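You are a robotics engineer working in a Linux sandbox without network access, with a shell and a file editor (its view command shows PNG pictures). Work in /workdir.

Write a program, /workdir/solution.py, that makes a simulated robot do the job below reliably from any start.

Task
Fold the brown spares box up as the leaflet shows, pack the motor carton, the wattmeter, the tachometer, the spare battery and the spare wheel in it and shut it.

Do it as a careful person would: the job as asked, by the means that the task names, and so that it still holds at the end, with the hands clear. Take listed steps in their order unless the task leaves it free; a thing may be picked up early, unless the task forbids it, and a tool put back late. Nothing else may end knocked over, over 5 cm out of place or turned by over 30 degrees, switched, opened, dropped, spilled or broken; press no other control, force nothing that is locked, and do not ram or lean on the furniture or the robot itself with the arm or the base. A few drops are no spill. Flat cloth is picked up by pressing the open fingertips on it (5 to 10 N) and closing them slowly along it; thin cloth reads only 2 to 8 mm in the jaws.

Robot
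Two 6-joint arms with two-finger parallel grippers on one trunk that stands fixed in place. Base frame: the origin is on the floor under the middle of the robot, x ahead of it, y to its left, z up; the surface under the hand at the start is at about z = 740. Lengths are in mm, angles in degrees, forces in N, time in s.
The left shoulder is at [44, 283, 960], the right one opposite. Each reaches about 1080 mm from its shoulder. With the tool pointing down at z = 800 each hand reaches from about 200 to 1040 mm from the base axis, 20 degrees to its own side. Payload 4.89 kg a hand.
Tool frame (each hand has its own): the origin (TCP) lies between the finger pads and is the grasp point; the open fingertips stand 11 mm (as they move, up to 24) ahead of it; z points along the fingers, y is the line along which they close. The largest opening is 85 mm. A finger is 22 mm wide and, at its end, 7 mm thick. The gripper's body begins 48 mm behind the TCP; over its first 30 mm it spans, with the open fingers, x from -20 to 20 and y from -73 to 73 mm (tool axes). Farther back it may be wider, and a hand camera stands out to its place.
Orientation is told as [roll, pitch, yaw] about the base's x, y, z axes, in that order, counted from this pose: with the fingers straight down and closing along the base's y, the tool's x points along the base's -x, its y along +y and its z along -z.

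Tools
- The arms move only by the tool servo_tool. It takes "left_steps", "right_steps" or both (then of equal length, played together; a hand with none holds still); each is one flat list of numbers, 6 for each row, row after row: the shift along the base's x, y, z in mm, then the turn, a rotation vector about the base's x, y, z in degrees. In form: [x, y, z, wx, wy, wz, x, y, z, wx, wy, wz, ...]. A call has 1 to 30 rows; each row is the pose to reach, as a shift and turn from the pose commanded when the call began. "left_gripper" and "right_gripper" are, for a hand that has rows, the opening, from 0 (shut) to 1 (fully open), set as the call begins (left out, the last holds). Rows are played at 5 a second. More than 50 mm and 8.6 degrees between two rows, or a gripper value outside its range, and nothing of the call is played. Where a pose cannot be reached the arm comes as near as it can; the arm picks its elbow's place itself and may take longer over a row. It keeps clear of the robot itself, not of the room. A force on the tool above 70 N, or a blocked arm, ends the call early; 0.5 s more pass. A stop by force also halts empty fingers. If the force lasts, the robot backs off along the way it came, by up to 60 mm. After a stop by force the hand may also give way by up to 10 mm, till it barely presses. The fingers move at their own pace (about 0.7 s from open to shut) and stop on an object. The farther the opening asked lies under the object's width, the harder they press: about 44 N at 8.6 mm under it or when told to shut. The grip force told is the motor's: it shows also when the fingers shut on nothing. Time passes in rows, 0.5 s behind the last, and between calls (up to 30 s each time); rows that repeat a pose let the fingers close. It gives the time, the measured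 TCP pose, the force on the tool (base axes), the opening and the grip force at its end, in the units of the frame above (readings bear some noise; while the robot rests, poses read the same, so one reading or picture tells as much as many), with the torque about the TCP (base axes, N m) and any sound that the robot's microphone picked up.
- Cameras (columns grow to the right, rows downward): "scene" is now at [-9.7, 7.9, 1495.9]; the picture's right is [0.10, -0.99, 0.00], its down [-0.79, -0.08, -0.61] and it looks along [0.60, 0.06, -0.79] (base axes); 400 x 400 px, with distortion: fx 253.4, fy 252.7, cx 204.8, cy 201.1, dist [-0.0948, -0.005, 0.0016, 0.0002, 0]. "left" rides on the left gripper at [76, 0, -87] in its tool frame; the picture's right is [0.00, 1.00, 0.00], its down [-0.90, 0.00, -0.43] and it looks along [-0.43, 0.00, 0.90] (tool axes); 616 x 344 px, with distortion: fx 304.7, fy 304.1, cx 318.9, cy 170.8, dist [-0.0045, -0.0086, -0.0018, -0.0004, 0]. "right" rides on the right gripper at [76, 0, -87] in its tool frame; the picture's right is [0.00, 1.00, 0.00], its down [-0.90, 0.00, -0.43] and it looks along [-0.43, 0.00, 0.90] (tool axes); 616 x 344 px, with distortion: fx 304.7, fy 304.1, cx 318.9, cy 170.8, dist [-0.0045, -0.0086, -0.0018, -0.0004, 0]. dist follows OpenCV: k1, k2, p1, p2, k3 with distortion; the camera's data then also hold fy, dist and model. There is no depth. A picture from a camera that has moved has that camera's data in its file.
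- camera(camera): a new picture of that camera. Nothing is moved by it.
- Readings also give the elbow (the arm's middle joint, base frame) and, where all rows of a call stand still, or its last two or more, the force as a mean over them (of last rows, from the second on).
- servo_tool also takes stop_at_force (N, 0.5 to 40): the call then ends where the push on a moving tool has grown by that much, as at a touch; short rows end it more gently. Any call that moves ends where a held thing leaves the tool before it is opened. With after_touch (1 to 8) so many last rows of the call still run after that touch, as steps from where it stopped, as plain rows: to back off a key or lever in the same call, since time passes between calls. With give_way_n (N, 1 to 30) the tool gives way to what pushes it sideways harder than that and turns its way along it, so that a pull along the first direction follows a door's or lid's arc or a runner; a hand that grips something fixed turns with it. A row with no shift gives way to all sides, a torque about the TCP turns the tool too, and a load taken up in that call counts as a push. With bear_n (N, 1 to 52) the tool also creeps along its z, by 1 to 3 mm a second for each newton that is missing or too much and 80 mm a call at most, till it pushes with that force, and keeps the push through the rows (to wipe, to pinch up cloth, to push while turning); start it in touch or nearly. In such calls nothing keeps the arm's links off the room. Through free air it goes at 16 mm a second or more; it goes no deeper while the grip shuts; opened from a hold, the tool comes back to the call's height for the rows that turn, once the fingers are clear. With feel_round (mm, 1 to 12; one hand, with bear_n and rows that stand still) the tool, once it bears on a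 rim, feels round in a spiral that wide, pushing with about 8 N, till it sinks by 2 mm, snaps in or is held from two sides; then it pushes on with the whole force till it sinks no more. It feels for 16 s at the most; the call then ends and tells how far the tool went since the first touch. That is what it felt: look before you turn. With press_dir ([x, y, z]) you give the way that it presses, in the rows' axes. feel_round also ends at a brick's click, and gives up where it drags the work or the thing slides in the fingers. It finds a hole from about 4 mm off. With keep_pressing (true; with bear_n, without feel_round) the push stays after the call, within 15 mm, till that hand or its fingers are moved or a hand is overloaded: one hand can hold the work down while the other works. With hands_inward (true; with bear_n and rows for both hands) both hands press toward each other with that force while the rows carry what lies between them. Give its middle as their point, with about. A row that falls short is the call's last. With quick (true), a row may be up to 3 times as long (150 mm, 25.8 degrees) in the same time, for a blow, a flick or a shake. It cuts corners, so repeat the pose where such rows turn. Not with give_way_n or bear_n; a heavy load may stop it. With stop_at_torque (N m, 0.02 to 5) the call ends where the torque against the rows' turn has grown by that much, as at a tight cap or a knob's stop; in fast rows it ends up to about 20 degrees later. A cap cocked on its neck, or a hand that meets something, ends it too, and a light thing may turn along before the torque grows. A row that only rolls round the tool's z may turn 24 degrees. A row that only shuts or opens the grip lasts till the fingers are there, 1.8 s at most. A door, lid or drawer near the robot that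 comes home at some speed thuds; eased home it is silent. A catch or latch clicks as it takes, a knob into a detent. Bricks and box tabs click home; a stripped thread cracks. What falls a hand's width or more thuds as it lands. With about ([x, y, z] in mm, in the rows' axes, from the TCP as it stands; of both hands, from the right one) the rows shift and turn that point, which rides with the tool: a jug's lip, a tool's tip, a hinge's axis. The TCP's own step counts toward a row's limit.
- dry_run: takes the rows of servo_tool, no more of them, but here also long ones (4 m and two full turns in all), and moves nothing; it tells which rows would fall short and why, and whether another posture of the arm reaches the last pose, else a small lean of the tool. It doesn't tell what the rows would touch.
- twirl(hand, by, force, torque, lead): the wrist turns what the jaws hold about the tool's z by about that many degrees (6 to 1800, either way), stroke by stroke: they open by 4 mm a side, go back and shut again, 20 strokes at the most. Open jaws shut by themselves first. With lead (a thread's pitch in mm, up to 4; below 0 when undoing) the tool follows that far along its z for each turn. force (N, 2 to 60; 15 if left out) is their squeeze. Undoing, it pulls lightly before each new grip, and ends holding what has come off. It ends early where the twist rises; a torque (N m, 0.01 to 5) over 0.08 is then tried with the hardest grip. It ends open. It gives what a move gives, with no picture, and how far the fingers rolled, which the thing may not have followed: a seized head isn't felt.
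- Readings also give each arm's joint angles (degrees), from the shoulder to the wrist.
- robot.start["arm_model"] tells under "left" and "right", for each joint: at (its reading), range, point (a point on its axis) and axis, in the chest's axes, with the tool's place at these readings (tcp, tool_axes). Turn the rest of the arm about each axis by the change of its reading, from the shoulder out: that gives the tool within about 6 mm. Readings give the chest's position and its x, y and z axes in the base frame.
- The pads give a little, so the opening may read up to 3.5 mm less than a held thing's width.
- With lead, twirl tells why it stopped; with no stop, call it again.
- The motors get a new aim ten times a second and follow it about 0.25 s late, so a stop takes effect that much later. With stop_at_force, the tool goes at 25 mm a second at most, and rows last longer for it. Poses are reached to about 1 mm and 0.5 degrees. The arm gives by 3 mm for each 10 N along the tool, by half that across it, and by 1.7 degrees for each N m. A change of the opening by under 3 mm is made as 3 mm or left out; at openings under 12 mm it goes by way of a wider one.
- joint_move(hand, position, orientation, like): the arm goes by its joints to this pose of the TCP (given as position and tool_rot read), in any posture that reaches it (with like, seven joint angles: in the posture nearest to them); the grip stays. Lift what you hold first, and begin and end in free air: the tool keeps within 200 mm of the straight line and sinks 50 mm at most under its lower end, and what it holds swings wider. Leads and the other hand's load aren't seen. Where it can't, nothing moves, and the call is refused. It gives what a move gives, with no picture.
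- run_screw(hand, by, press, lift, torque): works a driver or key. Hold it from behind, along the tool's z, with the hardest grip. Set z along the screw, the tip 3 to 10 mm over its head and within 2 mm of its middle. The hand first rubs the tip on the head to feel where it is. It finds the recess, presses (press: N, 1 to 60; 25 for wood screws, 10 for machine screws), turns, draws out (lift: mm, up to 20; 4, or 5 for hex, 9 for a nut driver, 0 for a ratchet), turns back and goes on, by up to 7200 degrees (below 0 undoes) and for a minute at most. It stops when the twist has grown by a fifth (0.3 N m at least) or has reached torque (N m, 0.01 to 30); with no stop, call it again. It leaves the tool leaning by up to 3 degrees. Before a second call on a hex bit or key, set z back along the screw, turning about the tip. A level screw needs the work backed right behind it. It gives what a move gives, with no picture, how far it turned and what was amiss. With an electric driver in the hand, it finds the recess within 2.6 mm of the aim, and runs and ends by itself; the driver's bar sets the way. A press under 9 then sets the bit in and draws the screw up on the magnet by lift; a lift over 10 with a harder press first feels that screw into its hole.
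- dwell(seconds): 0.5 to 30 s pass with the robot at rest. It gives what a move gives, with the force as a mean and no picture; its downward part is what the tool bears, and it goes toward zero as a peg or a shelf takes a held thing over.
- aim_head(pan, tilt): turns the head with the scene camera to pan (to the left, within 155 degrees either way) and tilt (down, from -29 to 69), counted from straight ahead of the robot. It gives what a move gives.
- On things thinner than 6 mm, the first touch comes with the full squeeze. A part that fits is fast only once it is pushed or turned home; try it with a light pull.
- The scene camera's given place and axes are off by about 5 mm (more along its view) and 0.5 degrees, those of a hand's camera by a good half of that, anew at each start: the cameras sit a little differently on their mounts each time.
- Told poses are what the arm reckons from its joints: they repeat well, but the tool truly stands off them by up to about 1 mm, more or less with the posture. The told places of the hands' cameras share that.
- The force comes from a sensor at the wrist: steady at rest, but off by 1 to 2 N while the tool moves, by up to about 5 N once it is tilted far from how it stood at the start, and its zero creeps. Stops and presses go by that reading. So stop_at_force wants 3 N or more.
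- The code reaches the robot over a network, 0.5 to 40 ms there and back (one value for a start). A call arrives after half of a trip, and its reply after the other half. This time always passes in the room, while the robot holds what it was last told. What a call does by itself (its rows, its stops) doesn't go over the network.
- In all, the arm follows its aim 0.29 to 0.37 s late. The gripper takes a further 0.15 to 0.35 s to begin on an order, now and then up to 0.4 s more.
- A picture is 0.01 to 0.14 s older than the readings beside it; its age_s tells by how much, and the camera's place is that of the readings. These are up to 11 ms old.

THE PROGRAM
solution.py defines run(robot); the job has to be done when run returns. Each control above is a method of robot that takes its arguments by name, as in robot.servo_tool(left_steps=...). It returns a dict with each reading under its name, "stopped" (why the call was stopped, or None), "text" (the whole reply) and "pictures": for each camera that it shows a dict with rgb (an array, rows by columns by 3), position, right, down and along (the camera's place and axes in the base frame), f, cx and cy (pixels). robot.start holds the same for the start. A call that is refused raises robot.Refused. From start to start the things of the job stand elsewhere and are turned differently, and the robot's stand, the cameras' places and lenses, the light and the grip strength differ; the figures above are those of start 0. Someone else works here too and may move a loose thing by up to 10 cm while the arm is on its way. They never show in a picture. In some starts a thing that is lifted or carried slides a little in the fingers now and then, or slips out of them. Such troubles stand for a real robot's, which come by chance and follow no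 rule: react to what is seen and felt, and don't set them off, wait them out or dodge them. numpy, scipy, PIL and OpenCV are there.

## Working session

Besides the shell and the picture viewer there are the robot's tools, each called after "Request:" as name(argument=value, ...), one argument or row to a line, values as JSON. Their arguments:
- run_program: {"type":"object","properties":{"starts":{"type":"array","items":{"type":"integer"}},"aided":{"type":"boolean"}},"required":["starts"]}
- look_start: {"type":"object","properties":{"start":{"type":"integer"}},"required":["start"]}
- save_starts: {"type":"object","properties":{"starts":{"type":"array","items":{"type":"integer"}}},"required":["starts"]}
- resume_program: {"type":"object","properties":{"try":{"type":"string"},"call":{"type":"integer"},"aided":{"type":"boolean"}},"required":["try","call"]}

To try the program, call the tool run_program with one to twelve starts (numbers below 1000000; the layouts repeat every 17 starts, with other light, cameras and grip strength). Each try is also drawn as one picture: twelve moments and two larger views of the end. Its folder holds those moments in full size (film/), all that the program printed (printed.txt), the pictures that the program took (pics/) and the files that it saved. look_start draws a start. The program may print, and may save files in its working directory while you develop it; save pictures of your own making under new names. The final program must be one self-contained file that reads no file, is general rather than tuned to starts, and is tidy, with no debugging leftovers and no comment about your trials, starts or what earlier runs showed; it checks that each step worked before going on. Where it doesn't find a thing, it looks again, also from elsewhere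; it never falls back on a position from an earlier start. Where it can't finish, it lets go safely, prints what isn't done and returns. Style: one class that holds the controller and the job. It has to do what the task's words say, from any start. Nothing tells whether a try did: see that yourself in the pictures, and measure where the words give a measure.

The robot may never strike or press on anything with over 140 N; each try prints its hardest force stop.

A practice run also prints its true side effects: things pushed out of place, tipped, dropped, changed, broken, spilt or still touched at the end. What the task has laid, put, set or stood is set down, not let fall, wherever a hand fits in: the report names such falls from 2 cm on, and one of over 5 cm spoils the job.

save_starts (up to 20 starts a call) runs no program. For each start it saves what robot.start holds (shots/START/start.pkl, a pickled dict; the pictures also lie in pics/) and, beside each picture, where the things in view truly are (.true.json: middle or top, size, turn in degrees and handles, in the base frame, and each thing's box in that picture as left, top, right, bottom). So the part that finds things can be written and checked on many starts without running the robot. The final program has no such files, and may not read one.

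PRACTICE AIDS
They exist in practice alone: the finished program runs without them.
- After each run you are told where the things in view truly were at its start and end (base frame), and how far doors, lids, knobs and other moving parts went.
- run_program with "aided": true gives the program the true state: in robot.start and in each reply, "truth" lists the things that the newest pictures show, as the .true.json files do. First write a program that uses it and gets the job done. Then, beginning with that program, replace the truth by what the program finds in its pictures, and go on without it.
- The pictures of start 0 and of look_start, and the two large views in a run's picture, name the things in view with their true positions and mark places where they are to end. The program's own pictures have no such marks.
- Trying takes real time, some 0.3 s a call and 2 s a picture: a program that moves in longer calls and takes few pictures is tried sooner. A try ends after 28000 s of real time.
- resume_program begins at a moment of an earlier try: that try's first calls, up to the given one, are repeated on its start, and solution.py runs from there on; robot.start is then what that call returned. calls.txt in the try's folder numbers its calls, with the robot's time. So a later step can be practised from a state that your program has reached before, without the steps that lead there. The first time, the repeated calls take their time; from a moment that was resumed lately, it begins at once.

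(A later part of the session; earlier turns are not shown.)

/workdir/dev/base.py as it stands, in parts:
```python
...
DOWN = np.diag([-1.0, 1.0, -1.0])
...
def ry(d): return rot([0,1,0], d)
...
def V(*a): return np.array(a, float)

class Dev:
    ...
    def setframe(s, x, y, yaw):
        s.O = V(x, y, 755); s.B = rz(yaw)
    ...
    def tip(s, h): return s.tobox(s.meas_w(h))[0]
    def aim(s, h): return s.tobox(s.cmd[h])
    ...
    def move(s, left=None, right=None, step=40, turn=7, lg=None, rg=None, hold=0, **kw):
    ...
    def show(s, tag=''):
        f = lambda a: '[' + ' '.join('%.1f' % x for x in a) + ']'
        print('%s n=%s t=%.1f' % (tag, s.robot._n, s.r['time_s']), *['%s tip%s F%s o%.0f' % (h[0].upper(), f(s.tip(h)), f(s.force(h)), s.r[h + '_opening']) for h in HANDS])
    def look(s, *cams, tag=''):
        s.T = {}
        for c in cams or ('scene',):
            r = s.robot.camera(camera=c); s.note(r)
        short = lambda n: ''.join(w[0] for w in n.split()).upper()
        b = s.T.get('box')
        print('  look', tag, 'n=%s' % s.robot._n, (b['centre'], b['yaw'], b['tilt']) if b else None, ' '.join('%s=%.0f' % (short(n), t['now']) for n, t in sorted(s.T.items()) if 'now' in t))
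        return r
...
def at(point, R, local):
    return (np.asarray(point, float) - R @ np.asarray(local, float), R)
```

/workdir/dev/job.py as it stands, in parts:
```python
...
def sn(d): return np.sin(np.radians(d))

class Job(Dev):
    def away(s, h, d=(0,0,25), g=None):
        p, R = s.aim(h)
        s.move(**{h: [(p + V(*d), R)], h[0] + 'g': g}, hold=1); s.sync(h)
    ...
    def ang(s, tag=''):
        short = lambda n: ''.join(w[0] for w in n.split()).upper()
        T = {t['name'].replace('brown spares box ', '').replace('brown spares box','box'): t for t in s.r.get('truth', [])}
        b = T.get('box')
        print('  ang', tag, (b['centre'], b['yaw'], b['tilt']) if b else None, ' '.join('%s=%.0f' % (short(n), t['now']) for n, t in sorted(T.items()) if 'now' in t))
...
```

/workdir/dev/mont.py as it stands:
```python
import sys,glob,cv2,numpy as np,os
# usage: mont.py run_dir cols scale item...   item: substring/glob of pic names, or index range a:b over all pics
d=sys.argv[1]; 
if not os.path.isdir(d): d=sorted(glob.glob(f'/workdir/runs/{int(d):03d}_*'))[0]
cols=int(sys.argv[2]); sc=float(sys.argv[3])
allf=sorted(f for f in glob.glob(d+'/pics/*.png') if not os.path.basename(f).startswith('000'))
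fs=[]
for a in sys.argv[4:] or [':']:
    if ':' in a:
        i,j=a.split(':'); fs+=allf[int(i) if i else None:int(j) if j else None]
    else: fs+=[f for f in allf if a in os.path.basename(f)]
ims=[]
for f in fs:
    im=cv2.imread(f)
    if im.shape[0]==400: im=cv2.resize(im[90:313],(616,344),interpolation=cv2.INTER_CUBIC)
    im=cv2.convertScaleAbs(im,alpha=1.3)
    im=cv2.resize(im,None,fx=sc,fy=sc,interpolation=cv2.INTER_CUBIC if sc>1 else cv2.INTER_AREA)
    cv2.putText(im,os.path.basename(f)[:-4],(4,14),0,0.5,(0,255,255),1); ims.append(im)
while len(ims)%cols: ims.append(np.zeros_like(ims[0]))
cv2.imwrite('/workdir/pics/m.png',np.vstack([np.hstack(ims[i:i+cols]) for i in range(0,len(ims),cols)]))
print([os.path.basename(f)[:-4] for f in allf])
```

Request:
resume_program(
  try="016_start1",
  call=58,
  aided=true,
)

```text
start 1: the program ran to its end; ended at 169 s after 18 calls; force stops 0; side effects: order box is still touched; order box front is still touched; order box inner is still touched; picture: runs/018_start1/film.png
truly, at the start (base frame, mm): brown spares box middle [640.0, -114.0, 756.0], turned 179.0 degrees; motor carton middle [733.0, 239.0, 766.0], turned -91.0 degrees; brown spares box inside top [640.0, -115.0, 758.0], turned 179.0 degrees; wattmeter middle [643.0, 240.0, 765.0], turned -91.0 degrees; tachometer middle [553.0, 240.0, 765.0], turned -91.0 degrees; spare battery middle [736.0, 128.0, 766.0], turned -178.0 degrees; spare wheel middle [562.0, 142.0, 763.0], turned -91.0 degrees; brown spares box right side middle [522.0, -113.0, 756.0], turned to 0.0 degrees (shut 90.0, open 0.0); brown spares box right back ear middle [521.0, -235.0, 756.0], turned to 0.0 degrees (shut 90.0, open 0.0); packing board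 middle [635.0, -155.0, 747.0], turned -91.0 degrees; brown spares box back wall middle [639.0, -237.0, 756.0], turned to -0.0 degrees (shut 90.0, open 0.0); brown spares box right front ear middle [523.0, 10.0, 756.0], turned to -0.0 degrees (shut 90.0, open 0.0); brown spares box front wall middle [641.0, 10.0, 756.0], turned to -0.0 degrees (shut 90.0, open 0.0); brown spares box right lid wing middle [530.0, -358.0, 756.0], turned to 0.0 degrees (shut 90.0, open 0.0); brown spares box wall top middle [641.0, 39.0, 756.0], turned to -0.0 degrees (shut 90.0, open 0.0); brown spares box left side middle [758.0, -115.0, 756.0], turned to 0.0 degrees (shut 90.0, open 0.0)
truly, at the end (base frame, mm): brown spares box middle [573.0, -150.0, 756.0], turned 179.0 degrees; motor carton middle [734.0, 239.0, 766.0], turned -91.0 degrees; brown spares box inside top [572.0, -152.0, 758.0], turned 179.0 degrees; wattmeter middle [644.0, 239.0, 765.0], turned -91.0 degrees; tachometer middle [554.0, 240.0, 765.0], turned -91.0 degrees; spare battery middle [737.0, 128.0, 766.0], turned -178.0 degrees; spare wheel middle [563.0, 142.0, 763.0], turned -91.0 degrees; brown spares box inner wall middle [573.0, -60.0, 787.0], turned to 121.5 degrees (shut 90.0, open 0.0); brown spares box front wall middle [574.0, -54.0, 783.0], turned to 90.5 degrees (shut 90.0, open 0.0); brown spares box wall top middle [573.0, -57.0, 811.0], turned to 57.5 degrees (shut 90.0, open 0.0); brown spares box right front ear middle [510.0, -57.0, 784.0], turned to 90.0 degrees (shut 90.0, open 0.0); brown spares box back wall middle [571.0, -274.0, 756.0], turned to 0.2 degrees (shut 90.0, open 0.0); brown spares box left back ear middle [635.0, -247.0, 784.0], turned to 84.2 degrees (shut 90.0,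 open 0.0); brown spares box right back ear middle [508.0, -247.0, 784.0], turned to 82.9 degrees (shut 90.0, open 0.0); brown spares box left front ear middle [637.0, -58.0, 784.0], turned to 90.0 degrees (shut 90.0, open 0.0); packing board middle [635.0, -156.0, 747.0], turned -91.0 degrees
truly, parts that move: brown spares box right side turns from 90 (shut) to 0 (open) degrees: 0 at the start, 0 to 84.8 on the way, 84.8 at the end; brown spares box right back ear turns from 90 (shut) to 0 (open) degrees: 0 at the start, 0 to 82.9 on the way, 82.9 at the end; brown spares box back wall turns from 90 (shut) to 0 (open) degrees: -0 at the start, -0 to 0.2 on the way, 0.2 at the end; brown spares box right front ear turns from 90 (shut) to 0 (open) degrees: -0 at the start, -0 to 110.4 on the way, 90 at the end; brown spares box front wall turns from 90 (shut) to 0 (open) degrees: -0 at the start, -0 to 93.2 on the way, 90.5 at the end; brown spares box right lid wing turns from 90 (shut) to 0 (open) degrees: 0 at the start, 0 to 0 on the way, 0 at the end; brown spares box wall top turns from 90 (shut) to 0 (open) degrees: -0 at the start, -0 to 57.5 on the way, 57.5 at the end; brown spares box left side turns from 90 (shut) to 0 (open) degrees: 0 at the start, 0 to 87.7 on the way, 87.7 at the end
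=154.2 L tip[-14.9 82.6 59.3] F[-0.3 -0.4 2.8] o55 R tip[0.1 -49.8 2.4] F[-2.1 -2.6 24.8] o0
  ang  ([572.0, -151.0, 756.0], 179.0, 0) BW=0 FW=93 IW=39 LFE=107 LS=81 RBE=83 RFE=108 WT=45
tilt n=5 t=156.1 L tip[-14.3 77.7 47.1] F[-1.8 0.6 9.4] o56 R tip[0.1 -49.9 2.4] F[-2.1 -2.7 24.7] o0
  ang  ([572.0, -151.0, 756.0], 179.0, 0) BW=0 FW=93 IW=45 LFE=107 LS=81 RBE=83 RFE=108 WT=43
  look  n=6 ([572.0, -151.0, 756.0], 179.0, 0) BW=0 FW=93 IW=45 LBE=84 LFE=107 RBE=83 RFE=108 WT=43
down n=7 t=157.8 L tip[-14.2 71.6 41.8] F[-3.4 -3.4 17.6] o59 R tip[0.1 -49.7 2.4] F[-1.5 -2.0 24.6] o0
  ang  ([572.0, -151.0, 756.0], 179.0, 0) BW=0 FW=92 IW=62 LBE=84 LFE=105 RBE=83 RFE=106 WT=33
down n=8 t=159.5 L tip[-14.0 73.1 26.0] F[-0.0 0.4 3.8] o56 R tip[0.2 -49.7 2.4] F[-1.2 -2.3 24.7] o0
  ang  ([572.0, -151.0, 756.0], 179.0, 0) BW=0 FW=89 IW=85 LBE=84 LFE=91 RBE=83 RFE=91 WT=42
down n=9 t=161.3 L tip[-13.9 71.5 18.1] F[-0.9 1.3 5.3] o60 R tip[0.2 -49.6 2.4] F[-1.8 -1.9 24.9] o0
  ang  ([572.0, -151.0, 756.0], 179.0, 0) BW=0 FW=89 IW=87 LBE=84 LFE=91 RBE=83 RFE=91 WT=42
down n=10 t=163.4 L tip[-13.4 71.5 9.0] F[-0.5 4.0 5.9] o62 R tip[0.5 -49.7 2.4] F[-1.3 -2.3 24.5] o0
  ang  ([572.0, -151.0, 756.0], 179.0, 0) BW=0 FW=90 IW=93 LBE=84 LFE=92 RBE=83 RFE=92 WT=42
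  look  n=12 ([572.0, -151.0, 756.0], 179.0, 0) BW=0 FW=90 IW=93 LBE=84 RBE=83 RFE=92 RS=85 WT=42
c n=13 t=164.5 L tip[-13.5 75.5 11.1] F[-0.9 1.3 3.8] o54 R tip[0.5 -49.6 2.4] F[-1.5 -2.2 25.2] o0
  ang  ([572.0, -151.0, 756.0], 179.0, 0) BW=0 FW=89 IW=103 LBE=84 LS=85 RBE=83 RFE=90 WT=42
c n=14 t=165.6 L tip[-13.7 78.1 12.1] F[3.0 -5.1 6.9] o47 R tip[0.5 -49.6 2.4] F[-1.6 -1.7 25.1] o0
  ang  ([572.0, -151.0, 756.0], 179.0, 0) BW=0 FW=89 IW=109 LBE=84 LS=86 RBE=83 RFE=90 WT=45
c n=15 t=166.8 L tip[-14.0 82.8 13.1] F[-1.0 -5.9 11.3] o38 R tip[0.5 -49.5 2.4] F[-1.5 -1.4 24.8] o0
  ang  ([572.0, -150.0, 756.0], 179.0, 0) BW=0 FW=90 IW=114 LBE=84 LS=87 RBE=83 RFE=90 WT=53
   # ['stopped in row 2 (left hand): the held thing left the tool; ']
c n=16 t=168.3 L tip[-14.3 89.6 9.3] F[1.5 0.0 -1.7] o16 R tip[0.5 -49.5 2.4] F[-2.0 -1.8 25.4] o0
  ang  ([573.0, -150.0, 756.0], 179.0, 0) BW=0 FW=90 IW=119 LBE=84 LS=88 RBE=83 RFE=90 WT=52
c n=17 t=169.3 L tip[-14.4 93.0 8.5] F[0.9 -3.2 1.1] o10 R tip[0.5 -49.5 2.4] F[-2.0 -1.3 24.9] o0
  ang  ([573.0, -150.0, 756.0], 179.0, 0) BW=0 FW=90 IW=122 LBE=84 LS=88 RBE=83 RFE=90 WT=57
  look  n=19 ([573.0, -150.0, 756.0], 179.0, 0) BW=0 FW=90 IW=122 LBE=84 LFE=90 RBE=83 RFE=90 WT=58
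```

```bash
cd /workdir && head -8 runs/018_start1/printed.txt | cut -c1-200; grep -n "#" runs/018_start1/printed.txt; tail -5 runs/018_start1/calls.txt; python3 dev/mont.py 18 2 1.2 2:
cat > dev/e7.py <<'EOF'
def run(robot):
    s = Job(robot); s.setframe(573,-150,-0.6)
    s.look('right')
    print(robot.start['text'])
    s.move(left=[s.aim('left')],lg=0,hold=3); s.show('shut'); s.ang(); print(s.r['text'][:200], list(s.r.keys()))
    s.move(left=[(s.aim('left')[0]+V(0,0,5),DOWN)],lg=.5,hold=3); s.show('open'); s.ang()
    s.away('left',(0,0,90)); s.ang()
    s.look('left')
EOF
cat dev/base.py dev/job.py dev/e7.py > solution.py
```

```text
  look  n=2 ([572.0, -151.0, 756.0], 179.0, 0) BW=0 FW=91 IW=8 LFE=93 RBE=83 RFE=93 RS=80 WT=9
kink n=3 t=149.2 L tip[0.8 61.3 61.6] F[-0.9 7.5 8.6] o55 R tip[-0.2 -49.9 2.4] F[-2.7 -2.8 25.3] o0
  ang  ([572.0, -151.0, 756.0], 179.0, 0) BW=0 FW=93 IW=37 LFE=107 LS=80 RBE=83 RFE=110 WT=42
[-27.  60.  62.]
yaw n=4 t=154.2 L tip[-14.9 82.6 59.3] F[-0.3 -0.4 2.8] o55 R tip[0.1 -49.8 2.4] F[-2.1 -2.6 24.8] o0
  ang  ([572.0, -151.0, 756.0], 179.0, 0) BW=0 FW=93 IW=39 LFE=107 LS=81 RBE=83 RFE=108 WT=45
tilt n=5 t=156.1 L tip[-14.3 77.7 47.1] F[-1.8 0.6 9.4] o56 R tip[0.1 -49.9 2.4] F[-2.1 -2.7 24.7] o0
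  ang  ([572.0, -151.0, 756.0], 179.0, 0) BW=0 FW=93 IW=45 LFE=107 LS=81 RBE=83 RFE=108 WT=43
25:   # ['stopped in row 2 (left hand): the held thing left the tool; ']
72 166.8 s servo_tool
73 168.3 s servo_tool
74 169.3 s servo_tool
75 169.4 s camera
76 169.4 s camera
['080_right', '085_left', '091_right', '092_left', '098_right', '099_left']
```

View /workdir/pics/m.png

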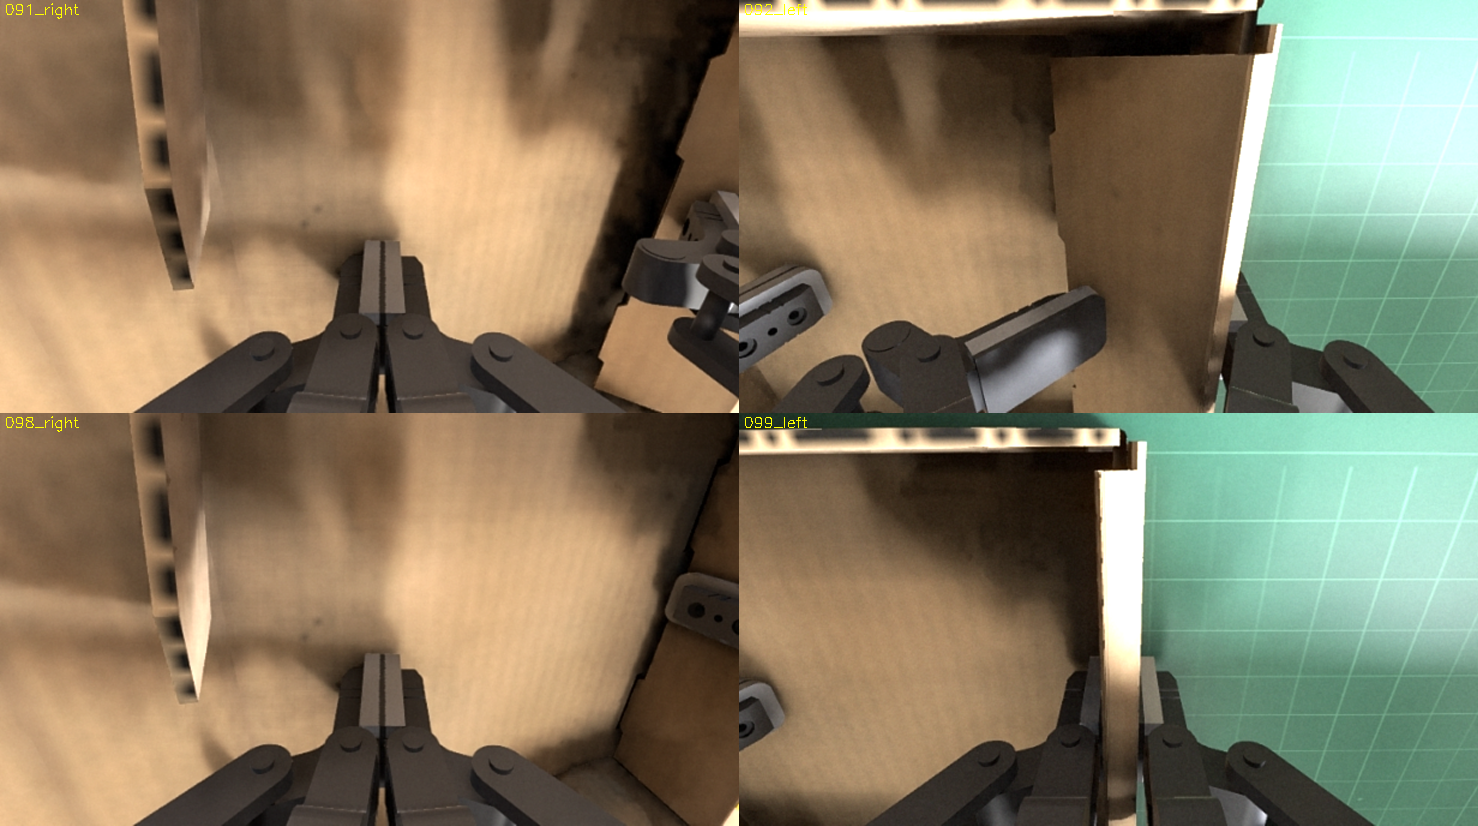

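Request:
resume_program(
  try="018_start1",
  call=74,
  aided=true,
)

```text
start 1: the program ran to its end; ended at 174 s after 5 calls; force stops 0; side effects: order box is still touched; picture: runs/019_start1/film.png
truly, at the start (base frame, mm): brown spares box middle [640.0, -114.0, 756.0], turned 179.0 degrees; motor carton middle [733.0, 239.0, 766.0], turned -91.0 degrees; brown spares box inside top [640.0, -115.0, 758.0], turned 179.0 degrees; wattmeter middle [643.0, 240.0, 765.0], turned -91.0 degrees; tachometer middle [553.0, 240.0, 765.0], turned -91.0 degrees; spare battery middle [736.0, 128.0, 766.0], turned -178.0 degrees; spare wheel middle [562.0, 142.0, 763.0], turned -91.0 degrees; brown spares box right side middle [522.0, -113.0, 756.0], turned to 0.0 degrees (shut 90.0, open 0.0); brown spares box right back ear middle [521.0, -235.0, 756.0], turned to 0.0 degrees (shut 90.0, open 0.0); packing board middle [635.0, -155.0, 747.0], turned -91.0 degrees; brown spares box back wall middle [639.0, -237.0, 756.0], turned to -0.0 degrees (shut 90.0, open 0.0); brown spares box right front ear middle [523.0, 10.0, 756.0], turned to -0.0 degrees (shut 90.0, open 0.0); brown spares box front wall middle [641.0, 10.0, 756.0], turned to -0.0 degrees (shut 90.0, open 0.0); brown spares box right lid wing middle [530.0, -358.0, 756.0], turned to 0.0 degrees (shut 90.0, open 0.0); brown spares box wall top middle [641.0, 39.0, 756.0], turned to -0.0 degrees (shut 90.0, open 0.0); brown spares box left side middle [758.0, -115.0, 756.0], turned to 0.0 degrees (shut 90.0, open 0.0)
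truly, at the end (base frame, mm): brown spares box middle [573.0, -150.0, 756.0], turned 179.0 degrees; motor carton middle [734.0, 239.0, 766.0], turned -91.0 degrees; brown spares box inside top [573.0, -152.0, 758.0], turned 179.0 degrees; wattmeter middle [644.0, 239.0, 765.0], turned -91.0 degrees; tachometer middle [554.0, 240.0, 765.0], turned -91.0 degrees; spare battery middle [737.0, 128.0, 766.0], turned -178.0 degrees; spare wheel middle [563.0, 142.0, 763.0], turned -91.0 degrees; brown spares box inner wall middle [574.0, -44.0, 818.0], turned to 68.9 degrees (shut 90.0, open 0.0); brown spares box back wall middle [571.0, -274.0, 756.0], turned to 0.2 degrees (shut 90.0, open 0.0); brown spares box left back ear middle [637.0, -247.0, 786.0], turned to 84.2 degrees (shut 90.0, open 0.0); brown spares box right back ear middle [507.0, -246.0, 785.0], turned to 82.8 degrees (shut 90.0, open 0.0); brown spares box wall top middle [574.0, -21.0, 802.0], turned to 30.3 degrees (shut 90.0, open 0.0); packing board middle [635.0, -156.0, 747.0], turned -91.0 degrees; brown spares box front wall middle [574.0, -38.0, 778.0], turned to 52.8 degrees (shut 90.0, open 0.0); brown spares box right front ear middle [509.0, -53.0, 785.0], turned to 83.9 degrees (shut 90.0, open 0.0); brown spares box right side middle [479.0, -149.0, 783.0], turned to 85.3 degrees (shut 90.0, open 0.0)
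truly, parts that move: brown spares box right side turns from 90 (shut) to 0 (open) degrees: 0 at the start, 0 to 85.3 on the way, 85.3 at the end; brown spares box right back ear turns from 90 (shut) to 0 (open) degrees: 0 at the start, 0 to 82.9 on the way, 82.8 at the end; brown spares box back wall turns from 90 (shut) to 0 (open) degrees: -0 at the start, -0 to 0.2 on the way, 0.2 at the end; brown spares box right front ear turns from 90 (shut) to 0 (open) degrees: -0 at the start, -0 to 110.4 on the way, 83.9 at the end; brown spares box front wall turns from 90 (shut) to 0 (open) degrees: -0 at the start, -0 to 93.2 on the way, 52.8 at the end; brown spares box right lid wing turns from 90 (shut) to 0 (open) degrees: 0 at the start, 0 to 0 on the way, 0 at the end; brown spares box wall top turns from 90 (shut) to 0 (open) degrees: -0 at the start, -0 to 59.1 on the way, 30.3 at the end; brown spares box left side turns from 90 (shut) to 0 (open) degrees: 0 at the start, 0 to 87.8 on the way, 84.5 at the end
  look  n=2 ([573.0, -150.0, 756.0], 179.0, 0) BW=0 FW=90 IW=122 LFE=90 LS=88 RBE=83 RFE=90 WT=58
time_s: 169.3
left_position: [558.6, -57.9, 787.7]
left_tool_rot: [-0.2, -0.5, -0.9]
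left_contact_force: [0.9, -3.2, 1.1]
left_torque: [0.08, -0.05, 0.04]
left_opening: 9.7
left_grasp_force: 7.4
left_joint angles: [32.6, 40.7, 0.0, 89.7, 130.8, 90.0, 31.7]
left_elbow: [289.9, 265.0, 1282.0]
right_position: [571.5, -208.8, 779.9]
right_tool_rot: [20.2, -0.6, -0.5]
right_contact_force: [-2.0, -1.3, 24.9]
right_still pressing with: 25
right_torque: [0.12, 0.0, -0.01]
right_opening: 0.0
right_grasp_force: 19.7
right_joint angles: [-0.7, 27.6, 0.0, 119.9, 147.9, 69.8, -0.3]
right_elbow: [256.9, -416.1, 1337.0]
left joints allow a turn about the tool's z of: [200.0, -140.0]
chest position: [-0.5, 0.2, 959.8]
chest axes: [[1.0, 0.0, 0.0005], [0.0, 1.0, -0.0001], [-0.0005, 0.0001, 1.0]]
head pan, tilt: [-3.1, 38.6]
shut n=3 t=171.0 L tip[-15.2 92.0 8.5] F[2.0 -4.0 0.6] o9 R tip[-0.7 -50.4 2.4] F[-1.5 -1.4 25.5] o0
  ang  ([573.0, -150.0, 756.0], 179.0, 0) BW=0 FW=90 IW=120 LFE=90 LS=88 RBE=83 RFE=90 WT=59
time_s: 171.0
left_position: [558.5, -57.7, 787.5]
left_tool_rot: [-0.3, -0.6, -0.8]
left_contact_force: [2.0, -4.0, 0.6]
left_mean force: [1.62, -4.3, 0.01]
left_torque: [0.11, 0.26, 0.05]
left_openi ['stopped', 'text', 'time_s', 'left_position', 'left_tool_rot', 'left_contact_force', 'left_mean force', 'left_torque', 'left_opening', 'left_grasp_force', 'left_joint angles', 'left_elbow', 'right_position', 'right_tool_rot', 'right_contact_force', 'right_mean force', 'right_still pressing with', 'right_torque', 'right_opening', 'right_grasp_force', 'right_joint angles', 'right_elbow', "left joints allow a turn about the tool's z of", 'chest position', 'chest axes', 'head pan, tilt', 'truth', 'pictures']
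open n=4 t=172.5 L tip[-15.9 92.6 13.1] F[-0.8 -1.9 -0.2] o43 R tip[-0.6 -50.4 2.4] F[-1.4 -1.0 25.0] o0
  ang  ([573.0, -150.0, 756.0], 179.0, 0) BW=0 FW=89 IW=111 LFE=90 LS=88 RBE=83 RFE=90 WT=47
  ang  ([573.0, -150.0, 756.0], 179.0, 0) BW=0 FW=53 IW=69 LS=84 RBE=83 RFE=84 RS=85 WT=30
  look  n=6 ([573.0, -150.0, 756.0], 179.0, 0) BW=0 FW=53 IW=69 LBE=84 RBE=83 RFE=84 RS=85 WT=30
```

```bash
cd /workdir && cat > dev/e7.py <<'EOF'
def run(robot):
    s = Job(robot); s.setframe(573,-150,-0.6)
    s.look('right')
    p=V(-15,93,8.5)
    for z in (8.5,6.5,4.5,2.5):
        s.move(left=[(V(-15,93.5,z),DOWN)],lg=0,hold=1); s.show('down'); s.ang(); print([k for k in s.r if 'sound' in k or 'hear' in k])
    s.look('left')
    s.move(left=[(V(-15,93.5,10),DOWN)],lg=.5,hold=3); s.show('open'); s.ang()
    s.away('left',(0,0,90)); s.ang()
    s.look('left')
EOF
cat dev/base.py dev/job.py dev/e7.py > solution.py
```

```text
(no output)
```

Request:
resume_program(
  try="018_start1",
  call=74,
  aided=true,
)

```text
start 1: the program ran to its end; ended at 177 s after 9 calls; force stops 0; side effects: order box is still touched; picture: runs/020_start1/film.png
truly, at the start (base frame, mm): brown spares box middle [640.0, -114.0, 756.0], turned 179.0 degrees; motor carton middle [733.0, 239.0, 766.0], turned -91.0 degrees; brown spares box inside top [640.0, -115.0, 758.0], turned 179.0 degrees; wattmeter middle [643.0, 240.0, 765.0], turned -91.0 degrees; tachometer middle [553.0, 240.0, 765.0], turned -91.0 degrees; spare battery middle [736.0, 128.0, 766.0], turned -178.0 degrees; spare wheel middle [562.0, 142.0, 763.0], turned -91.0 degrees; brown spares box right side middle [522.0, -113.0, 756.0], turned to 0.0 degrees (shut 90.0, open 0.0); brown spares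 box right back ear middle [521.0, -235.0, 756.0], turned to 0.0 degrees (shut 90.0, open 0.0); packing board middle [635.0, -155.0, 747.0], turned -91.0 degrees; brown spares box back wall middle [639.0, -237.0, 756.0], turned to -0.0 degrees (shut 90.0, open 0.0); brown spares box right front ear middle [523.0, 10.0, 756.0], turned to -0.0 degrees (shut 90.0, open 0.0); brown spares box front wall middle [641.0, 10.0, 756.0], turned to -0.0 degrees (shut 90.0, open 0.0); brown spares box right lid wing middle [530.0, -358.0, 756.0], turned to 0.0 degrees (shut 90.0, open 0.0); brown spares box wall top middle [641.0, 39.0, 756.0], turned to -0.0 degrees (shut 90.0, open 0.0); brown spares box left side middle [758.0, -115.0, 756.0], turned to 0.0 degrees (shut 90.0, open 0.0)
truly, at the end (base frame, mm): brown spares box middle [573.0, -150.0, 756.0], turned 179.0 degrees; motor carton middle [734.0, 239.0, 766.0], turned -91.0 degrees; brown spares box inside top [573.0, -152.0, 758.0], turned 179.0 degrees; wattmeter middle [644.0, 239.0, 765.0], turned -91.0 degrees; tachometer middle [554.0, 240.0, 765.0], turned -91.0 degrees; spare battery middle [737.0, 128.0, 766.0], turned -178.0 degrees; spare wheel middle [563.0, 142.0, 763.0], turned -91.0 degrees; brown spares box inner wall middle [574.0, -45.0, 817.0], turned to 69.8 degrees (shut 90.0, open 0.0); brown spares box back wall middle [571.0, -273.0, 756.0], turned to 0.2 degrees (shut 90.0, open 0.0); brown spares box left back ear middle [637.0, -247.0, 786.0], turned to 84.2 degrees (shut 90.0, open 0.0); brown spares box right back ear middle [507.0, -246.0, 785.0], turned to 82.8 degrees (shut 90.0, open 0.0); brown spares box wall top middle [574.0, -21.0, 802.0], turned to 32.4 degrees (shut 90.0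, open 0.0); packing board middle [635.0, -156.0, 747.0], turned -91.0 degrees; brown spares box front wall middle [574.0, -37.0, 778.0], turned to 52.8 degrees (shut 90.0, open 0.0); brown spares box right front ear middle [509.0, -53.0, 785.0], turned to 83.9 degrees (shut 90.0, open 0.0); brown spares box right side middle [479.0, -149.0, 783.0], turned to 85.3 degrees (shut 90.0, open 0.0)
truly, parts that move: brown spares box right side turns from 90 (shut) to 0 (open) degrees: 0 at the start, 0 to 85.3 on the way, 85.3 at the end; brown spares box right back ear turns from 90 (shut) to 0 (open) degrees: 0 at the start, 0 to 82.9 on the way, 82.8 at the end; brown spares box back wall turns from 90 (shut) to 0 (open) degrees: -0 at the start, -0 to 0.2 on the way, 0.2 at the end; brown spares box right front ear turns from 90 (shut) to 0 (open) degrees: -0 at the start, -0 to 90 on the way, 83.9 at the end; brown spares box front wall turns from 90 (shut) to 0 (open) degrees: -0 at the start, -0 to 90.5 on the way, 52.8 at the end; brown spares box right lid wing turns from 90 (shut) to 0 (open) degrees: 0 at the start, 0 to 0 on the way, 0 at the end; brown spares box wall top turns from 90 (shut) to 0 (open) degrees: -0 at the start, -0 to 59.9 on the way, 32.4 at the end; brown spares box left side turns from 90 (shut) to 0 (open) degrees: 0 at the start, 0 to 87.7 on the way, 87.7 at the end
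  look  n=2 ([573.0, -150.0, 756.0], 179.0, 0) BW=0 FW=90 IW=122 LBE=84 LFE=90 RBE=83 RFE=90 WT=58
down n=3 t=170.4 L tip[-15.2 92.0 8.6] F[1.3 -6.9 0.9] o9 R tip[-0.7 -50.4 2.4] F[-1.8 -0.9 25.2] o0
  ang  ([573.0, -150.0, 756.0], 179.0, 0) BW=0 FW=90 IW=121 LBE=84 LFE=90 RBE=83 RFE=90 WT=59
[]
down n=4 t=171.5 L tip[-15.1 92.1 8.5] F[-0.0 -6.5 3.4] o9 R tip[-0.7 -50.4 2.4] F[-1.6 -0.6 24.9] o0
  ang  ([573.0, -150.0, 756.0], 179.0, 0) BW=0 FW=90 IW=120 LBE=84 LFE=90 RBE=83 RFE=90 WT=59
[]
down n=5 t=172.6 L tip[-15.2 92.1 8.5] F[-1.2 -5.3 8.8] o9 R tip[-0.7 -50.3 2.4] F[-1.3 -0.7 24.8] o0
  ang  ([573.0, -150.0, 756.0], 179.0, 0) BW=0 FW=90 IW=120 LBE=84 LFE=90 RBE=83 RFE=90 WT=60
[]
down n=6 t=173.6 L tip[-15.2 92.2 8.4] F[-1.7 -4.7 12.4] o9 R tip[-0.7 -50.3 2.4] F[-1.3 -0.5 24.5] o0
  ang  ([573.0, -150.0, 756.0], 179.0, 0) BW=0 FW=90 IW=120 LBE=84 LFE=90 RBE=83 RFE=90 WT=60
[]
  look  n=7 ([573.0, -150.0, 756.0], 179.0, 0) BW=0 FW=90 IW=120 LBE=84 LFE=90 RBE=83 RFE=90 WT=60
open n=8 t=175.1 L tip[-16.0 94.7 8.5] F[-0.2 -2.7 -1.1] o42 R tip[-0.6 -50.3 2.4] F[-1.5 -0.6 25.1] o0
  ang  ([573.0, -150.0, 756.0], 179.0, 0) BW=0 FW=89 IW=113 LBE=84 LFE=90 RBE=83 RFE=90 WT=48
  ang  ([573.0, -150.0, 756.0], 179.0, 0) BW=0 FW=53 IW=70 LBE=84 RBE=83 RFE=84 RS=85 WT=32
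  look  n=10 ([573.0, -150.0, 756.0], 179.0, 0) BW=0 FW=53 IW=70 LBE=84 RBE=83 RFE=84 RS=85 WT=32
```

```bash
cd /workdir && cat > dev/e7.py <<'EOF'
def run(robot):
    s = Job(robot); s.setframe(573,-150,-0.6)
    s.look('right')
    for z in (5,1,-2,-5,-8,-11):
        s.move(left=[(V(-15,92.5,z),DOWN)],lg=3/85,hold=1); s.show('down'); s.ang(); print(s.r['left_grasp_force'],[k for k in s.r if 'sound' in k or 'hear' in k])
    s.move(left=[(V(-15,92.5,8),DOWN)],hold=1); s.show('up'); s.ang()
    s.move(left=[(V(-15,93.5,10),DOWN)],lg=.5,hold=3); s.show('open'); s.ang()
    s.away('left',(0,0,90)); s.ang()
EOF
cat dev/base.py dev/job.py dev/e7.py > solution.py
```

```text
(no output)
```

Request:
resume_program(
  try="018_start1",
  call=74,
  aided=true,
)

```text
start 1: the program ran to its end; ended at 182 s after 10 calls; force stops 0; side effects: order box is still touched; picture: runs/021_start1/film.png
truly, at the start (base frame, mm): brown spares box middle [640.0, -114.0, 756.0], turned 179.0 degrees; motor carton middle [733.0, 239.0, 766.0], turned -91.0 degrees; brown spares box inside top [640.0, -115.0, 758.0], turned 179.0 degrees; wattmeter middle [643.0, 240.0, 765.0], turned -91.0 degrees; tachometer middle [553.0, 240.0, 765.0], turned -91.0 degrees; spare battery middle [736.0, 128.0, 766.0], turned -178.0 degrees; spare wheel middle [562.0, 142.0, 763.0], turned -91.0 degrees; brown spares box right side middle [522.0, -113.0, 756.0], turned to 0.0 degrees (shut 90.0, open 0.0); brown spares box right back ear middle [521.0, -235.0, 756.0], turned to 0.0 degrees (shut 90.0, open 0.0); packing board middle [635.0, -155.0, 747.0], turned -91.0 degrees; brown spares box back wall middle [639.0, -237.0, 756.0], turned to -0.0 degrees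 (shut 90.0, open 0.0); brown spares box right front ear middle [523.0, 10.0, 756.0], turned to -0.0 degrees (shut 90.0, open 0.0); brown spares box front wall middle [641.0, 10.0, 756.0], turned to -0.0 degrees (shut 90.0, open 0.0); brown spares box right lid wing middle [530.0, -358.0, 756.0], turned to 0.0 degrees (shut 90.0, open 0.0); brown spares box wall top middle [641.0, 39.0, 756.0], turned to -0.0 degrees (shut 90.0, open 0.0); brown spares box left side middle [758.0, -115.0, 756.0], turned to 0.0 degrees (shut 90.0, open 0.0)
truly, at the end (base frame, mm): brown spares box middle [572.0, -150.0, 756.0], turned 180.0 degrees; motor carton middle [734.0, 239.0, 766.0], turned -91.0 degrees; brown spares box inside top [572.0, -152.0, 758.0], turned 180.0 degrees; wattmeter middle [644.0, 239.0, 765.0], turned -91.0 degrees; tachometer middle [554.0, 240.0, 765.0], turned -91.0 degrees; spare battery middle [737.0, 128.0, 766.0], turned -178.0 degrees; spare wheel middle [563.0, 142.0, 763.0], turned -91.0 degrees; brown spares box inner wall middle [573.0, -45.0, 816.0], turned to 69.3 degrees (shut 90.0, open 0.0); brown spares box back wall middle [571.0, -273.0, 756.0], turned to 0.2 degrees (shut 90.0, open 0.0); brown spares box left back ear middle [637.0, -247.0, 786.0], turned to 84.2 degrees (shut 90.0, open 0.0); brown spares box right back ear middle [507.0, -246.0, 785.0], turned to 82.8 degrees (shut 90.0, open 0.0); brown spares box wall top middle [573.0, -21.0, 802.0], turned to 34.4 degrees (shut 90.0, open 0.0); packing board middle [635.0, -156.0, 747.0], turned -91.0 degrees; brown spares box front wall middle [573.0, -37.0, 778.0], turned to 52.9 degrees (shut 90.0, open 0.0); brown spares box right front ear middle [508.0, -53.0, 785.0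], turned to 83.9 degrees (shut 90.0, open 0.0); brown spares box left side middle [666.0, -151.0, 783.0], turned to 84.5 degrees (shut 90.0, open 0.0)
truly, parts that move: brown spares box right side turns from 90 (shut) to 0 (open) degrees: 0 at the start, 0 to 0 on the way, 0 at the end; brown spares box right back ear turns from 90 (shut) to 0 (open) degrees: 0 at the start, 0 to 82.9 on the way, 82.8 at the end; brown spares box back wall turns from 90 (shut) to 0 (open) degrees: -0 at the start, -0 to 0.3 on the way, 0.2 at the end; brown spares box right front ear turns from 90 (shut) to 0 (open) degrees: -0 at the start, -0 to 90 on the way, 83.9 at the end; brown spares box front wall turns from 90 (shut) to 0 (open) degrees: -0 at the start, -0 to 90.5 on the way, 52.9 at the end; brown spares box right lid wing turns from 90 (shut) to 0 (open) degrees: 0 at the start, 0 to 0 on the way, 0 at the end; brown spares box wall top turns from 90 (shut) to 0 (open) degrees: -0 at the start, -0 to 61.3 on the way, 34.4 at the end; brown spares box left side turns from 90 (shut) to 0 (open) degrees: 0 at the start, 0 to 87.7 on the way, 84.5 at the end
  look  n=2 ([573.0, -150.0, 756.0], 179.0, 0) BW=0 FW=90 IW=122 LBE=84 LFE=90 RBE=83 RFE=90 WT=58
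down n=3 t=170.6 L tip[-15.1 92.0 8.5] F[-1.2 -5.3 8.5] o9 R tip[-0.7 -50.5 2.4] F[-0.9 -1.2 25.0] o0
  ang  ([573.0, -150.0, 756.0], 179.0, 0) BW=0 FW=90 IW=120 LBE=84 LFE=90 RBE=83 RFE=90 WT=60
14.8 []
down n=4 t=171.7 L tip[-15.1 92.1 8.4] F[-2.5 -3.8 15.3] o9 R tip[-0.7 -50.4 2.4] F[-1.0 -0.8 24.1] o0
  ang  ([573.0, -150.0, 756.0], 179.0, 0) BW=0 FW=90 IW=120 LBE=84 LFE=90 RBE=83 RFE=90 WT=60
14.8 []
down n=5 t=172.8 L tip[-15.1 92.0 8.2] F[-3.8 -2.7 21.6] o9 R tip[-0.6 -50.4 2.4] F[-0.8 -1.1 24.2] o0
  ang  ([573.0, -150.0, 756.0], 179.0, 0) BW=0 FW=90 IW=119 LBE=84 LFE=90 RBE=83 RFE=90 WT=61
14.9 []
down n=6 t=174.5 L tip[-14.8 92.2 3.8] F[-0.9 -0.2 20.4] o9 R tip[-0.6 -50.4 2.4] F[-0.7 -1.1 24.2] o0
  ang  ([573.0, -150.0, 756.0], 179.0, 0) BW=0 FW=90 IW=118 LBE=84 LFE=90 RBE=83 RFE=90 WT=61
12.6 []
down n=7 t=176.5 L tip[-14.7 92.2 3.6] F[-2.2 0.9 27.3] o9 R tip[-0.5 -50.4 2.4] F[-0.4 -0.9 23.9] o0
  ang  ([573.0, -150.0, 756.0], 179.0, 0) BW=0 FW=90 IW=118 LBE=84 LFE=90 RBE=83 RFE=90 WT=61
14.4 []
down n=8 t=177.6 L tip[-14.6 92.2 3.5] F[-3.7 1.9 34.0] o9 R tip[-0.5 -50.4 2.4] F[-0.4 -1.1 23.5] o0
  ang  ([573.0, -150.0, 756.0], 179.0, 0) BW=0 FW=90 IW=118 LBE=84 LFE=90 RBE=83 RFE=90 WT=61
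14.1 []
up n=9 t=178.7 L tip[-15.2 92.2 3.7] F[4.5 -5.8 -1.2] o9 R tip[-0.7 -50.2 2.4] F[-3.9 0.4 26.2] o0
  ang  ([572.0, -150.0, 757.0], 180.0, 0) BW=0 FW=90 IW=119 LBE=84 LFE=90 RBE=83 RFE=90 WT=61
open n=10 t=180.2 L tip[-15.8 94.4 9.4] F[-0.4 -0.9 0.3] o43 R tip[-0.7 -50.1 2.3] F[-3.9 1.0 25.2] o0
  ang  ([572.0, -150.0, 756.0], 180.0, 0) BW=0 FW=89 IW=110 LBE=84 LFE=90 RBE=83 RFE=90 WT=52
  ang  ([572.0, -150.0, 756.0], 180.0, 0) BW=0 FW=53 IW=69 LBE=84 LS=84 RBE=83 RFE=84 WT=34
```

```bash
cd /workdir && cat > dev/e7.py <<'EOF'
def run(robot):
    s = Job(robot); s.setframe(573,-150,-0.6)
    s.look('right')
    K=V(-11,0,0)
    def P(t,z): return at(V(-15,92.8,z), ry(t)@DOWN, K)
    def rep(tag): s.show(tag); s.ang(); print('   ',s.r['left_grasp_force'],s.r['left_torque'],[(k,s.r[k]) for k in s.r if 'sound' in k or 'hear' in k])
    s.move(left=[P(0,12),P(0,20)],lg=11/85,hold=1); rep('loose')
    s.move(left=[P(42,22)],hold=1); rep('pitch')
    s.move(left=[P(42,5)],stop_at_force=8,step=3); rep('touch')
    s.look('left')
    z=s.tip('left')[2]-11*sn(42)
    for dz in (3,6,9,12):
        s.move(left=[P(42,z-dz)],hold=1); rep('press')
    s.move(left=[P(42,z-12)],lg=0,hold=3); rep('shut')
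    s.move(left=[P(42,z-12)],lg=14/85,hold=3); rep('ease')
    s.move(left=[P(42,z-12)],lg=18/85,hold=3); rep('ease')
    s.move(left=[P(42,z+8)],hold=1); rep('up')
    s.move(left=[P(42,z+10)],lg=.5,hold=3); rep('open')
    s.away('left',(0,0,90)); s.ang()
EOF
cat dev/base.py dev/job.py dev/e7.py > solution.py
```

```text
(no output)
```

Request:
resume_program(
  try="018_start1",
  call=74,
  aided=true,
)

```text
start 1: the program ran to its end; ended at 190 s after 15 calls; force stops 0; side effects: order box is still touched; picture: runs/022_start1/film.png
truly, at the start (base frame, mm): brown spares box middle [640.0, -114.0, 756.0], turned 179.0 degrees; motor carton middle [733.0, 239.0, 766.0], turned -91.0 degrees; brown spares box inside top [640.0, -115.0, 758.0], turned 179.0 degrees; wattmeter middle [643.0, 240.0, 765.0], turned -91.0 degrees; tachometer middle [553.0, 240.0, 765.0], turned -91.0 degrees; spare battery middle [736.0, 128.0, 766.0], turned -178.0 degrees; spare wheel middle [562.0, 142.0, 763.0], turned -91.0 degrees; brown spares box right side middle [522.0, -113.0, 756.0], turned to 0.0 degrees (shut 90.0, open 0.0); brown spares box right back ear middle [521.0, -235.0, 756.0], turned to 0.0 degrees (shut 90.0, open 0.0); packing board middle [635.0, -155.0, 747.0], turned -91.0 degrees; brown spares box back wall middle [639.0, -237.0, 756.0], turned to -0.0 degrees (shut 90.0, open 0.0); brown spares box right front ear middle [523.0, 10.0, 756.0], turned to -0.0 degrees (shut 90.0, open 0.0); brown spares box front wall middle [641.0, 10.0, 756.0], turned to -0.0 degrees (shut 90.0, open 0.0); brown spares box right lid wing middle [530.0, -358.0, 756.0], turned to 0.0 degrees (shut 90.0, open 0.0); brown spares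 box wall top middle [641.0, 39.0, 756.0], turned to -0.0 degrees (shut 90.0, open 0.0); brown spares box left side middle [758.0, -115.0, 756.0], turned to 0.0 degrees (shut 90.0, open 0.0)
truly, at the end (base frame, mm): brown spares box middle [573.0, -150.0, 756.0], turned 179.0 degrees; brown spares box inside top [573.0, -151.0, 758.0], turned 179.0 degrees; spare battery middle [737.0, 128.0, 766.0], turned -178.0 degrees; spare wheel middle [563.0, 142.0, 763.0], turned -91.0 degrees; brown spares box back wall middle [572.0, -273.0, 756.0], turned to 0.2 degrees (shut 90.0, open 0.0); brown spares box inner wall middle [574.0, -46.0, 814.0], turned to 71.2 degrees (shut 90.0, open 0.0); brown spares box right back ear middle [507.0, -246.0, 785.0], turned to 82.8 degrees (shut 90.0, open 0.0); packing board middle [635.0, -156.0, 747.0], turned -91.0 degrees; brown spares box wall top middle [574.0, -21.0, 802.0], turned to 37.9 degrees (shut 90.0, open 0.0); brown spares box left side middle [667.0, -151.0, 783.0], turned to 84.5 degrees (shut 90.0, open 0.0); brown spares box right side middle [479.0, -149.0, 783.0], turned to 85.3 degrees (shut 90.0, open 0.0); brown spares box front wall middle [574.0, -37.0, 778.0], turned to 52.9 degrees (shut 90.0, open 0.0); brown spares box right front ear middle [509.0, -53.0, 785.0], turned to 83.9 degrees (shut 90.0, open 0.0); brown spares box left front ear middle [639.0, -54.0, 786.0], turned to 83.3 degrees (shut 90.0, open 0.0); brown spares box lid middle [571.0, -391.0, 757.0], turned to -0.2 degrees (shut 90.0, open 0.0); brown spares box right lid wing middle [463.0, -394.0, 757.0], turned to -0.0 degrees (shut 90.0, open 0.0)
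truly, parts that move: brown spares box right side turns from 90 (shut) to 0 (open) degrees: 0 at the start, 0 to 85.3 on the way, 85.3 at the end; brown spares box right back ear turns from 90 (shut) to 0 (open) degrees: 0 at the start, 0 to 82.9 on the way, 82.8 at the end; brown spares box back wall turns from 90 (shut) to 0 (open) degrees: -0 at the start, -0 to 0.2 on the way, 0.2 at the end; brown spares box right front ear turns from 90 (shut) to 0 (open) degrees: -0 at the start, -0 to 90 on the way, 83.9 at the end; brown spares box front wall turns from 90 (shut) to 0 (open) degrees: -0 at the start, -0 to 90.5 on the way, 52.9 at the end; brown spares box right lid wing turns from 90 (shut) to 0 (open) degrees: 0 at the start, 0 to 0 on the way, -0 at the end; brown spares box wall top turns from 90 (shut) to 0 (open) degrees: -0 at the start, -0 to 69.9 on the way, 37.9 at the end; brown spares box left side turns from 90 (shut) to 0 (open) degrees: 0 at the start, 0 to 88.3 on the way, 84.5 at the end
the force on the tool changed ']
touch n=5 t=175.5 L tip[-23.2 92.6 14.3] F[3.7 -6.0 -2.0] o12 R tip[-0.4 -49.9 2.3] F[-3.1 1.0 25.6] o0
  ang  ([573.0, -150.0, 756.0], 179.0, 0) BW=0 FW=90 IW=120 LBE=84 LFE=90 RBE=83 RFE=90 WT=57
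    1.7 [0.11, 0.09, -0.13] []
  look  n=6 ([573.0, -150.0, 756.0], 179.0, 0) BW=0 FW=90 IW=120 LFE=90 LS=88 RBE=83 RFE=90 WT=57
press n=7 t=176.6 L tip[-22.7 92.6 13.5] F[0.7 -3.5 5.5] o12 R tip[-0.4 -49.9 2.4] F[-2.8 1.3 25.2] o0
  ang  ([573.0, -150.0, 756.0], 179.0, 0) BW=0 FW=90 IW=120 LFE=90 LS=88 RBE=83 RFE=90 WT=58
    1.6 [-0.04, -0.24, 0.03] []
press n=8 t=177.6 L tip[-22.3 92.6 12.7] F[1.5 -4.6 9.4] o12 R tip[-0.4 -49.9 2.4] F[-2.7 0.7 24.8] o0
  ang  ([573.0, -150.0, 756.0], 179.0, 0) BW=0 FW=90 IW=120 LFE=90 LS=88 RBE=83 RFE=90 WT=58
    0.9 [0.11, -0.32, -0.11] []
press n=9 t=178.7 L tip[-22.2 92.5 12.0] F[0.7 -3.0 15.0] o11 R tip[-0.4 -50.0 2.4] F[-2.1 1.1 24.5] o0
  ang  ([573.0, -150.0, 756.0], 179.0, 0) BW=0 FW=90 IW=119 LFE=90 LS=88 RBE=83 RFE=90 WT=60
    0.3 [0.03, -0.53, -0.03] []
press n=10 t=179.8 L tip[-21.4 92.5 10.7] F[-1.8 -2.6 19.7] o11 R tip[-0.3 -50.0 2.4] F[-1.7 1.1 24.0] o0
  ang  ([573.0, -150.0, 756.0], 179.0, 0) BW=0 FW=90 IW=112 LFE=90 LS=88 RBE=83 RFE=90 WT=67
    0.6 [0.01, -0.7, -0.04] []
shut n=11 t=181.6 L tip[-21.4 92.7 10.5] F[1.2 -4.5 23.9] o9 R tip[-0.4 -49.9 2.4] F[-2.4 1.3 24.9] o0
  ang  ([573.0, -150.0, 756.0], 179.0, 0) BW=0 FW=90 IW=110 LFE=90 LS=88 RBE=83 RFE=90 WT=70
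    24.4 [0.1, -0.15, -0.28] []
ease n=12 t=184.1 L tip[-21.4 92.3 11.6] F[1.9 -2.7 1.2] o15 R tip[-0.3 -50.0 2.4] F[-2.3 1.2 25.2] o0
  ang  ([573.0, -150.0, 756.0], 179.0, 0) BW=0 FW=90 IW=112 LFE=90 LS=88 RBE=83 RFE=90 WT=64
    0.9 [0.0, 0.07, 0.02] []
ease n=13 t=185.6 L tip[-21.6 92.4 11.9] F[0.9 -1.3 2.4] o18 R tip[-0.3 -50.0 2.4] F[-2.1 1.5 24.8] o0
  ang  ([573.0, -150.0, 756.0], 179.0, 0) BW=0 FW=90 IW=111 LFE=90 LS=88 RBE=83 RFE=90 WT=63
    0.7 [0.02, 0.01, -0.01] []
up n=14 t=186.6 L tip[-23.7 93.7 22.5] F[1.7 -4.0 -2.1] o18 R tip[-0.2 -50.0 2.4] F[-2.4 1.2 25.1] o0
  ang  ([573.0, -150.0, 756.0], 179.0, 0) BW=0 FW=90 IW=116 LFE=90 LS=88 RBE=83 RFE=90 WT=59
    1.4 [0.09, 0.12, -0.06] []
open n=15 t=188.1 L tip[-24.2 93.7 25.0] F[1.0 -2.2 -0.4] o42 R tip[-0.2 -50.0 2.4] F[-2.0 1.2 25.2] o0
  ang  ([573.0, -150.0, 756.0], 179.0, 0) BW=0 FW=88 IW=103 LFE=90 LS=88 RBE=83 RFE=90 WT=54
    0.6 [0.09, 0.27, -0.09] []
  ang  ([573.0, -150.0, 756.0], 179.0, 0) BW=0 FW=53 IW=71 LS=84 RBE=83 RFE=84 RS=85 WT=38
```

```bash
cd /workdir && head -22 runs/022_start1/printed.txt | cut -c1-200
```

```text
  look  n=2 ([573.0, -150.0, 756.0], 179.0, 0) BW=0 FW=90 IW=122 LBE=84 LFE=90 RBE=83 RFE=90 WT=58
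loose n=3 t=171.3 L tip[-27.4 92.0 17.5] F[0.8 -5.6 -4.5] o12 R tip[-0.7 -50.3 2.4] F[-1.9 -0.4 24.9] o0
  ang  ([573.0, -150.0, 756.0], 179.0, 0) BW=0 FW=90 IW=122 LBE=84 LFE=90 RBE=83 RFE=90 WT=55
    2.9 [-0.16, 0.03, 0.02] []
pitch n=4 t=173.3 L tip[-24.6 92.6 28.8] F[0.6 -5.9 -1.3] o12 R tip[-0.5 -50.0 2.3] F[-3.4 0.8 25.5] o0
  ang  ([573.0, -150.0, 756.0], 179.0, 0) BW=0 FW=90 IW=121 LBE=84 LFE=90 RBE=83 RFE=90 WT=56
    2.4 [-0.02, 0.19, -0.03] []
   # ['stopped in row 6 (left hand): the force on the tool changed ']
touch n=5 t=175.5 L tip[-23.2 92.6 14.3] F[3.7 -6.0 -2.0] o12 R tip[-0.4 -49.9 2.3] F[-3.1 1.0 25.6] o0
  ang  ([573.0, -150.0, 756.0], 179.0, 0) BW=0 FW=90 IW=120 LBE=84 LFE=90 RBE=83 RFE=90 WT=57
    1.7 [0.11, 0.09, -0.13] []
  look  n=6 ([573.0, -150.0, 756.0], 179.0, 0) BW=0 FW=90 IW=120 LFE=90 LS=88 RBE=83 RFE=90 WT=57
press n=7 t=176.6 L tip[-22.7 92.6 13.5] F[0.7 -3.5 5.5] o12 R tip[-0.4 -49.9 2.4] F[-2.8 1.3 25.2] o0
  ang  ([573.0, -150.0, 756.0], 179.0, 0) BW=0 FW=90 IW=120 LFE=90 LS=88 RBE=83 RFE=90 WT=58
    1.6 [-0.04, -0.24, 0.03] []
press n=8 t=177.6 L tip[-22.3 92.6 12.7] F[1.5 -4.6 9.4] o12 R tip[-0.4 -49.9 2.4] F[-2.7 0.7 24.8] o0
  ang  ([573.0, -150.0, 756.0], 179.0, 0) BW=0 FW=90 IW=120 LFE=90 LS=88 RBE=83 RFE=90 WT=58
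    0.9 [0.11, -0.32, -0.11] []
press n=9 t=178.7 L tip[-22.2 92.5 12.0] F[0.7 -3.0 15.0] o11 R tip[-0.4 -50.0 2.4] F[-2.1 1.1 24.5] o0
  ang  ([573.0, -150.0, 756.0], 179.0, 0) BW=0 FW=90 IW=119 LFE=90 LS=88 RBE=83 RFE=90 WT=60
    0.3 [0.03, -0.53, -0.03] []
press n=10 t=179.8 L tip[-21.4 92.5 10.7] F[-1.8 -2.6 19.7] o11 R tip[-0.3 -50.0 2.4] F[-1.7 1.1 24.0] o0
```

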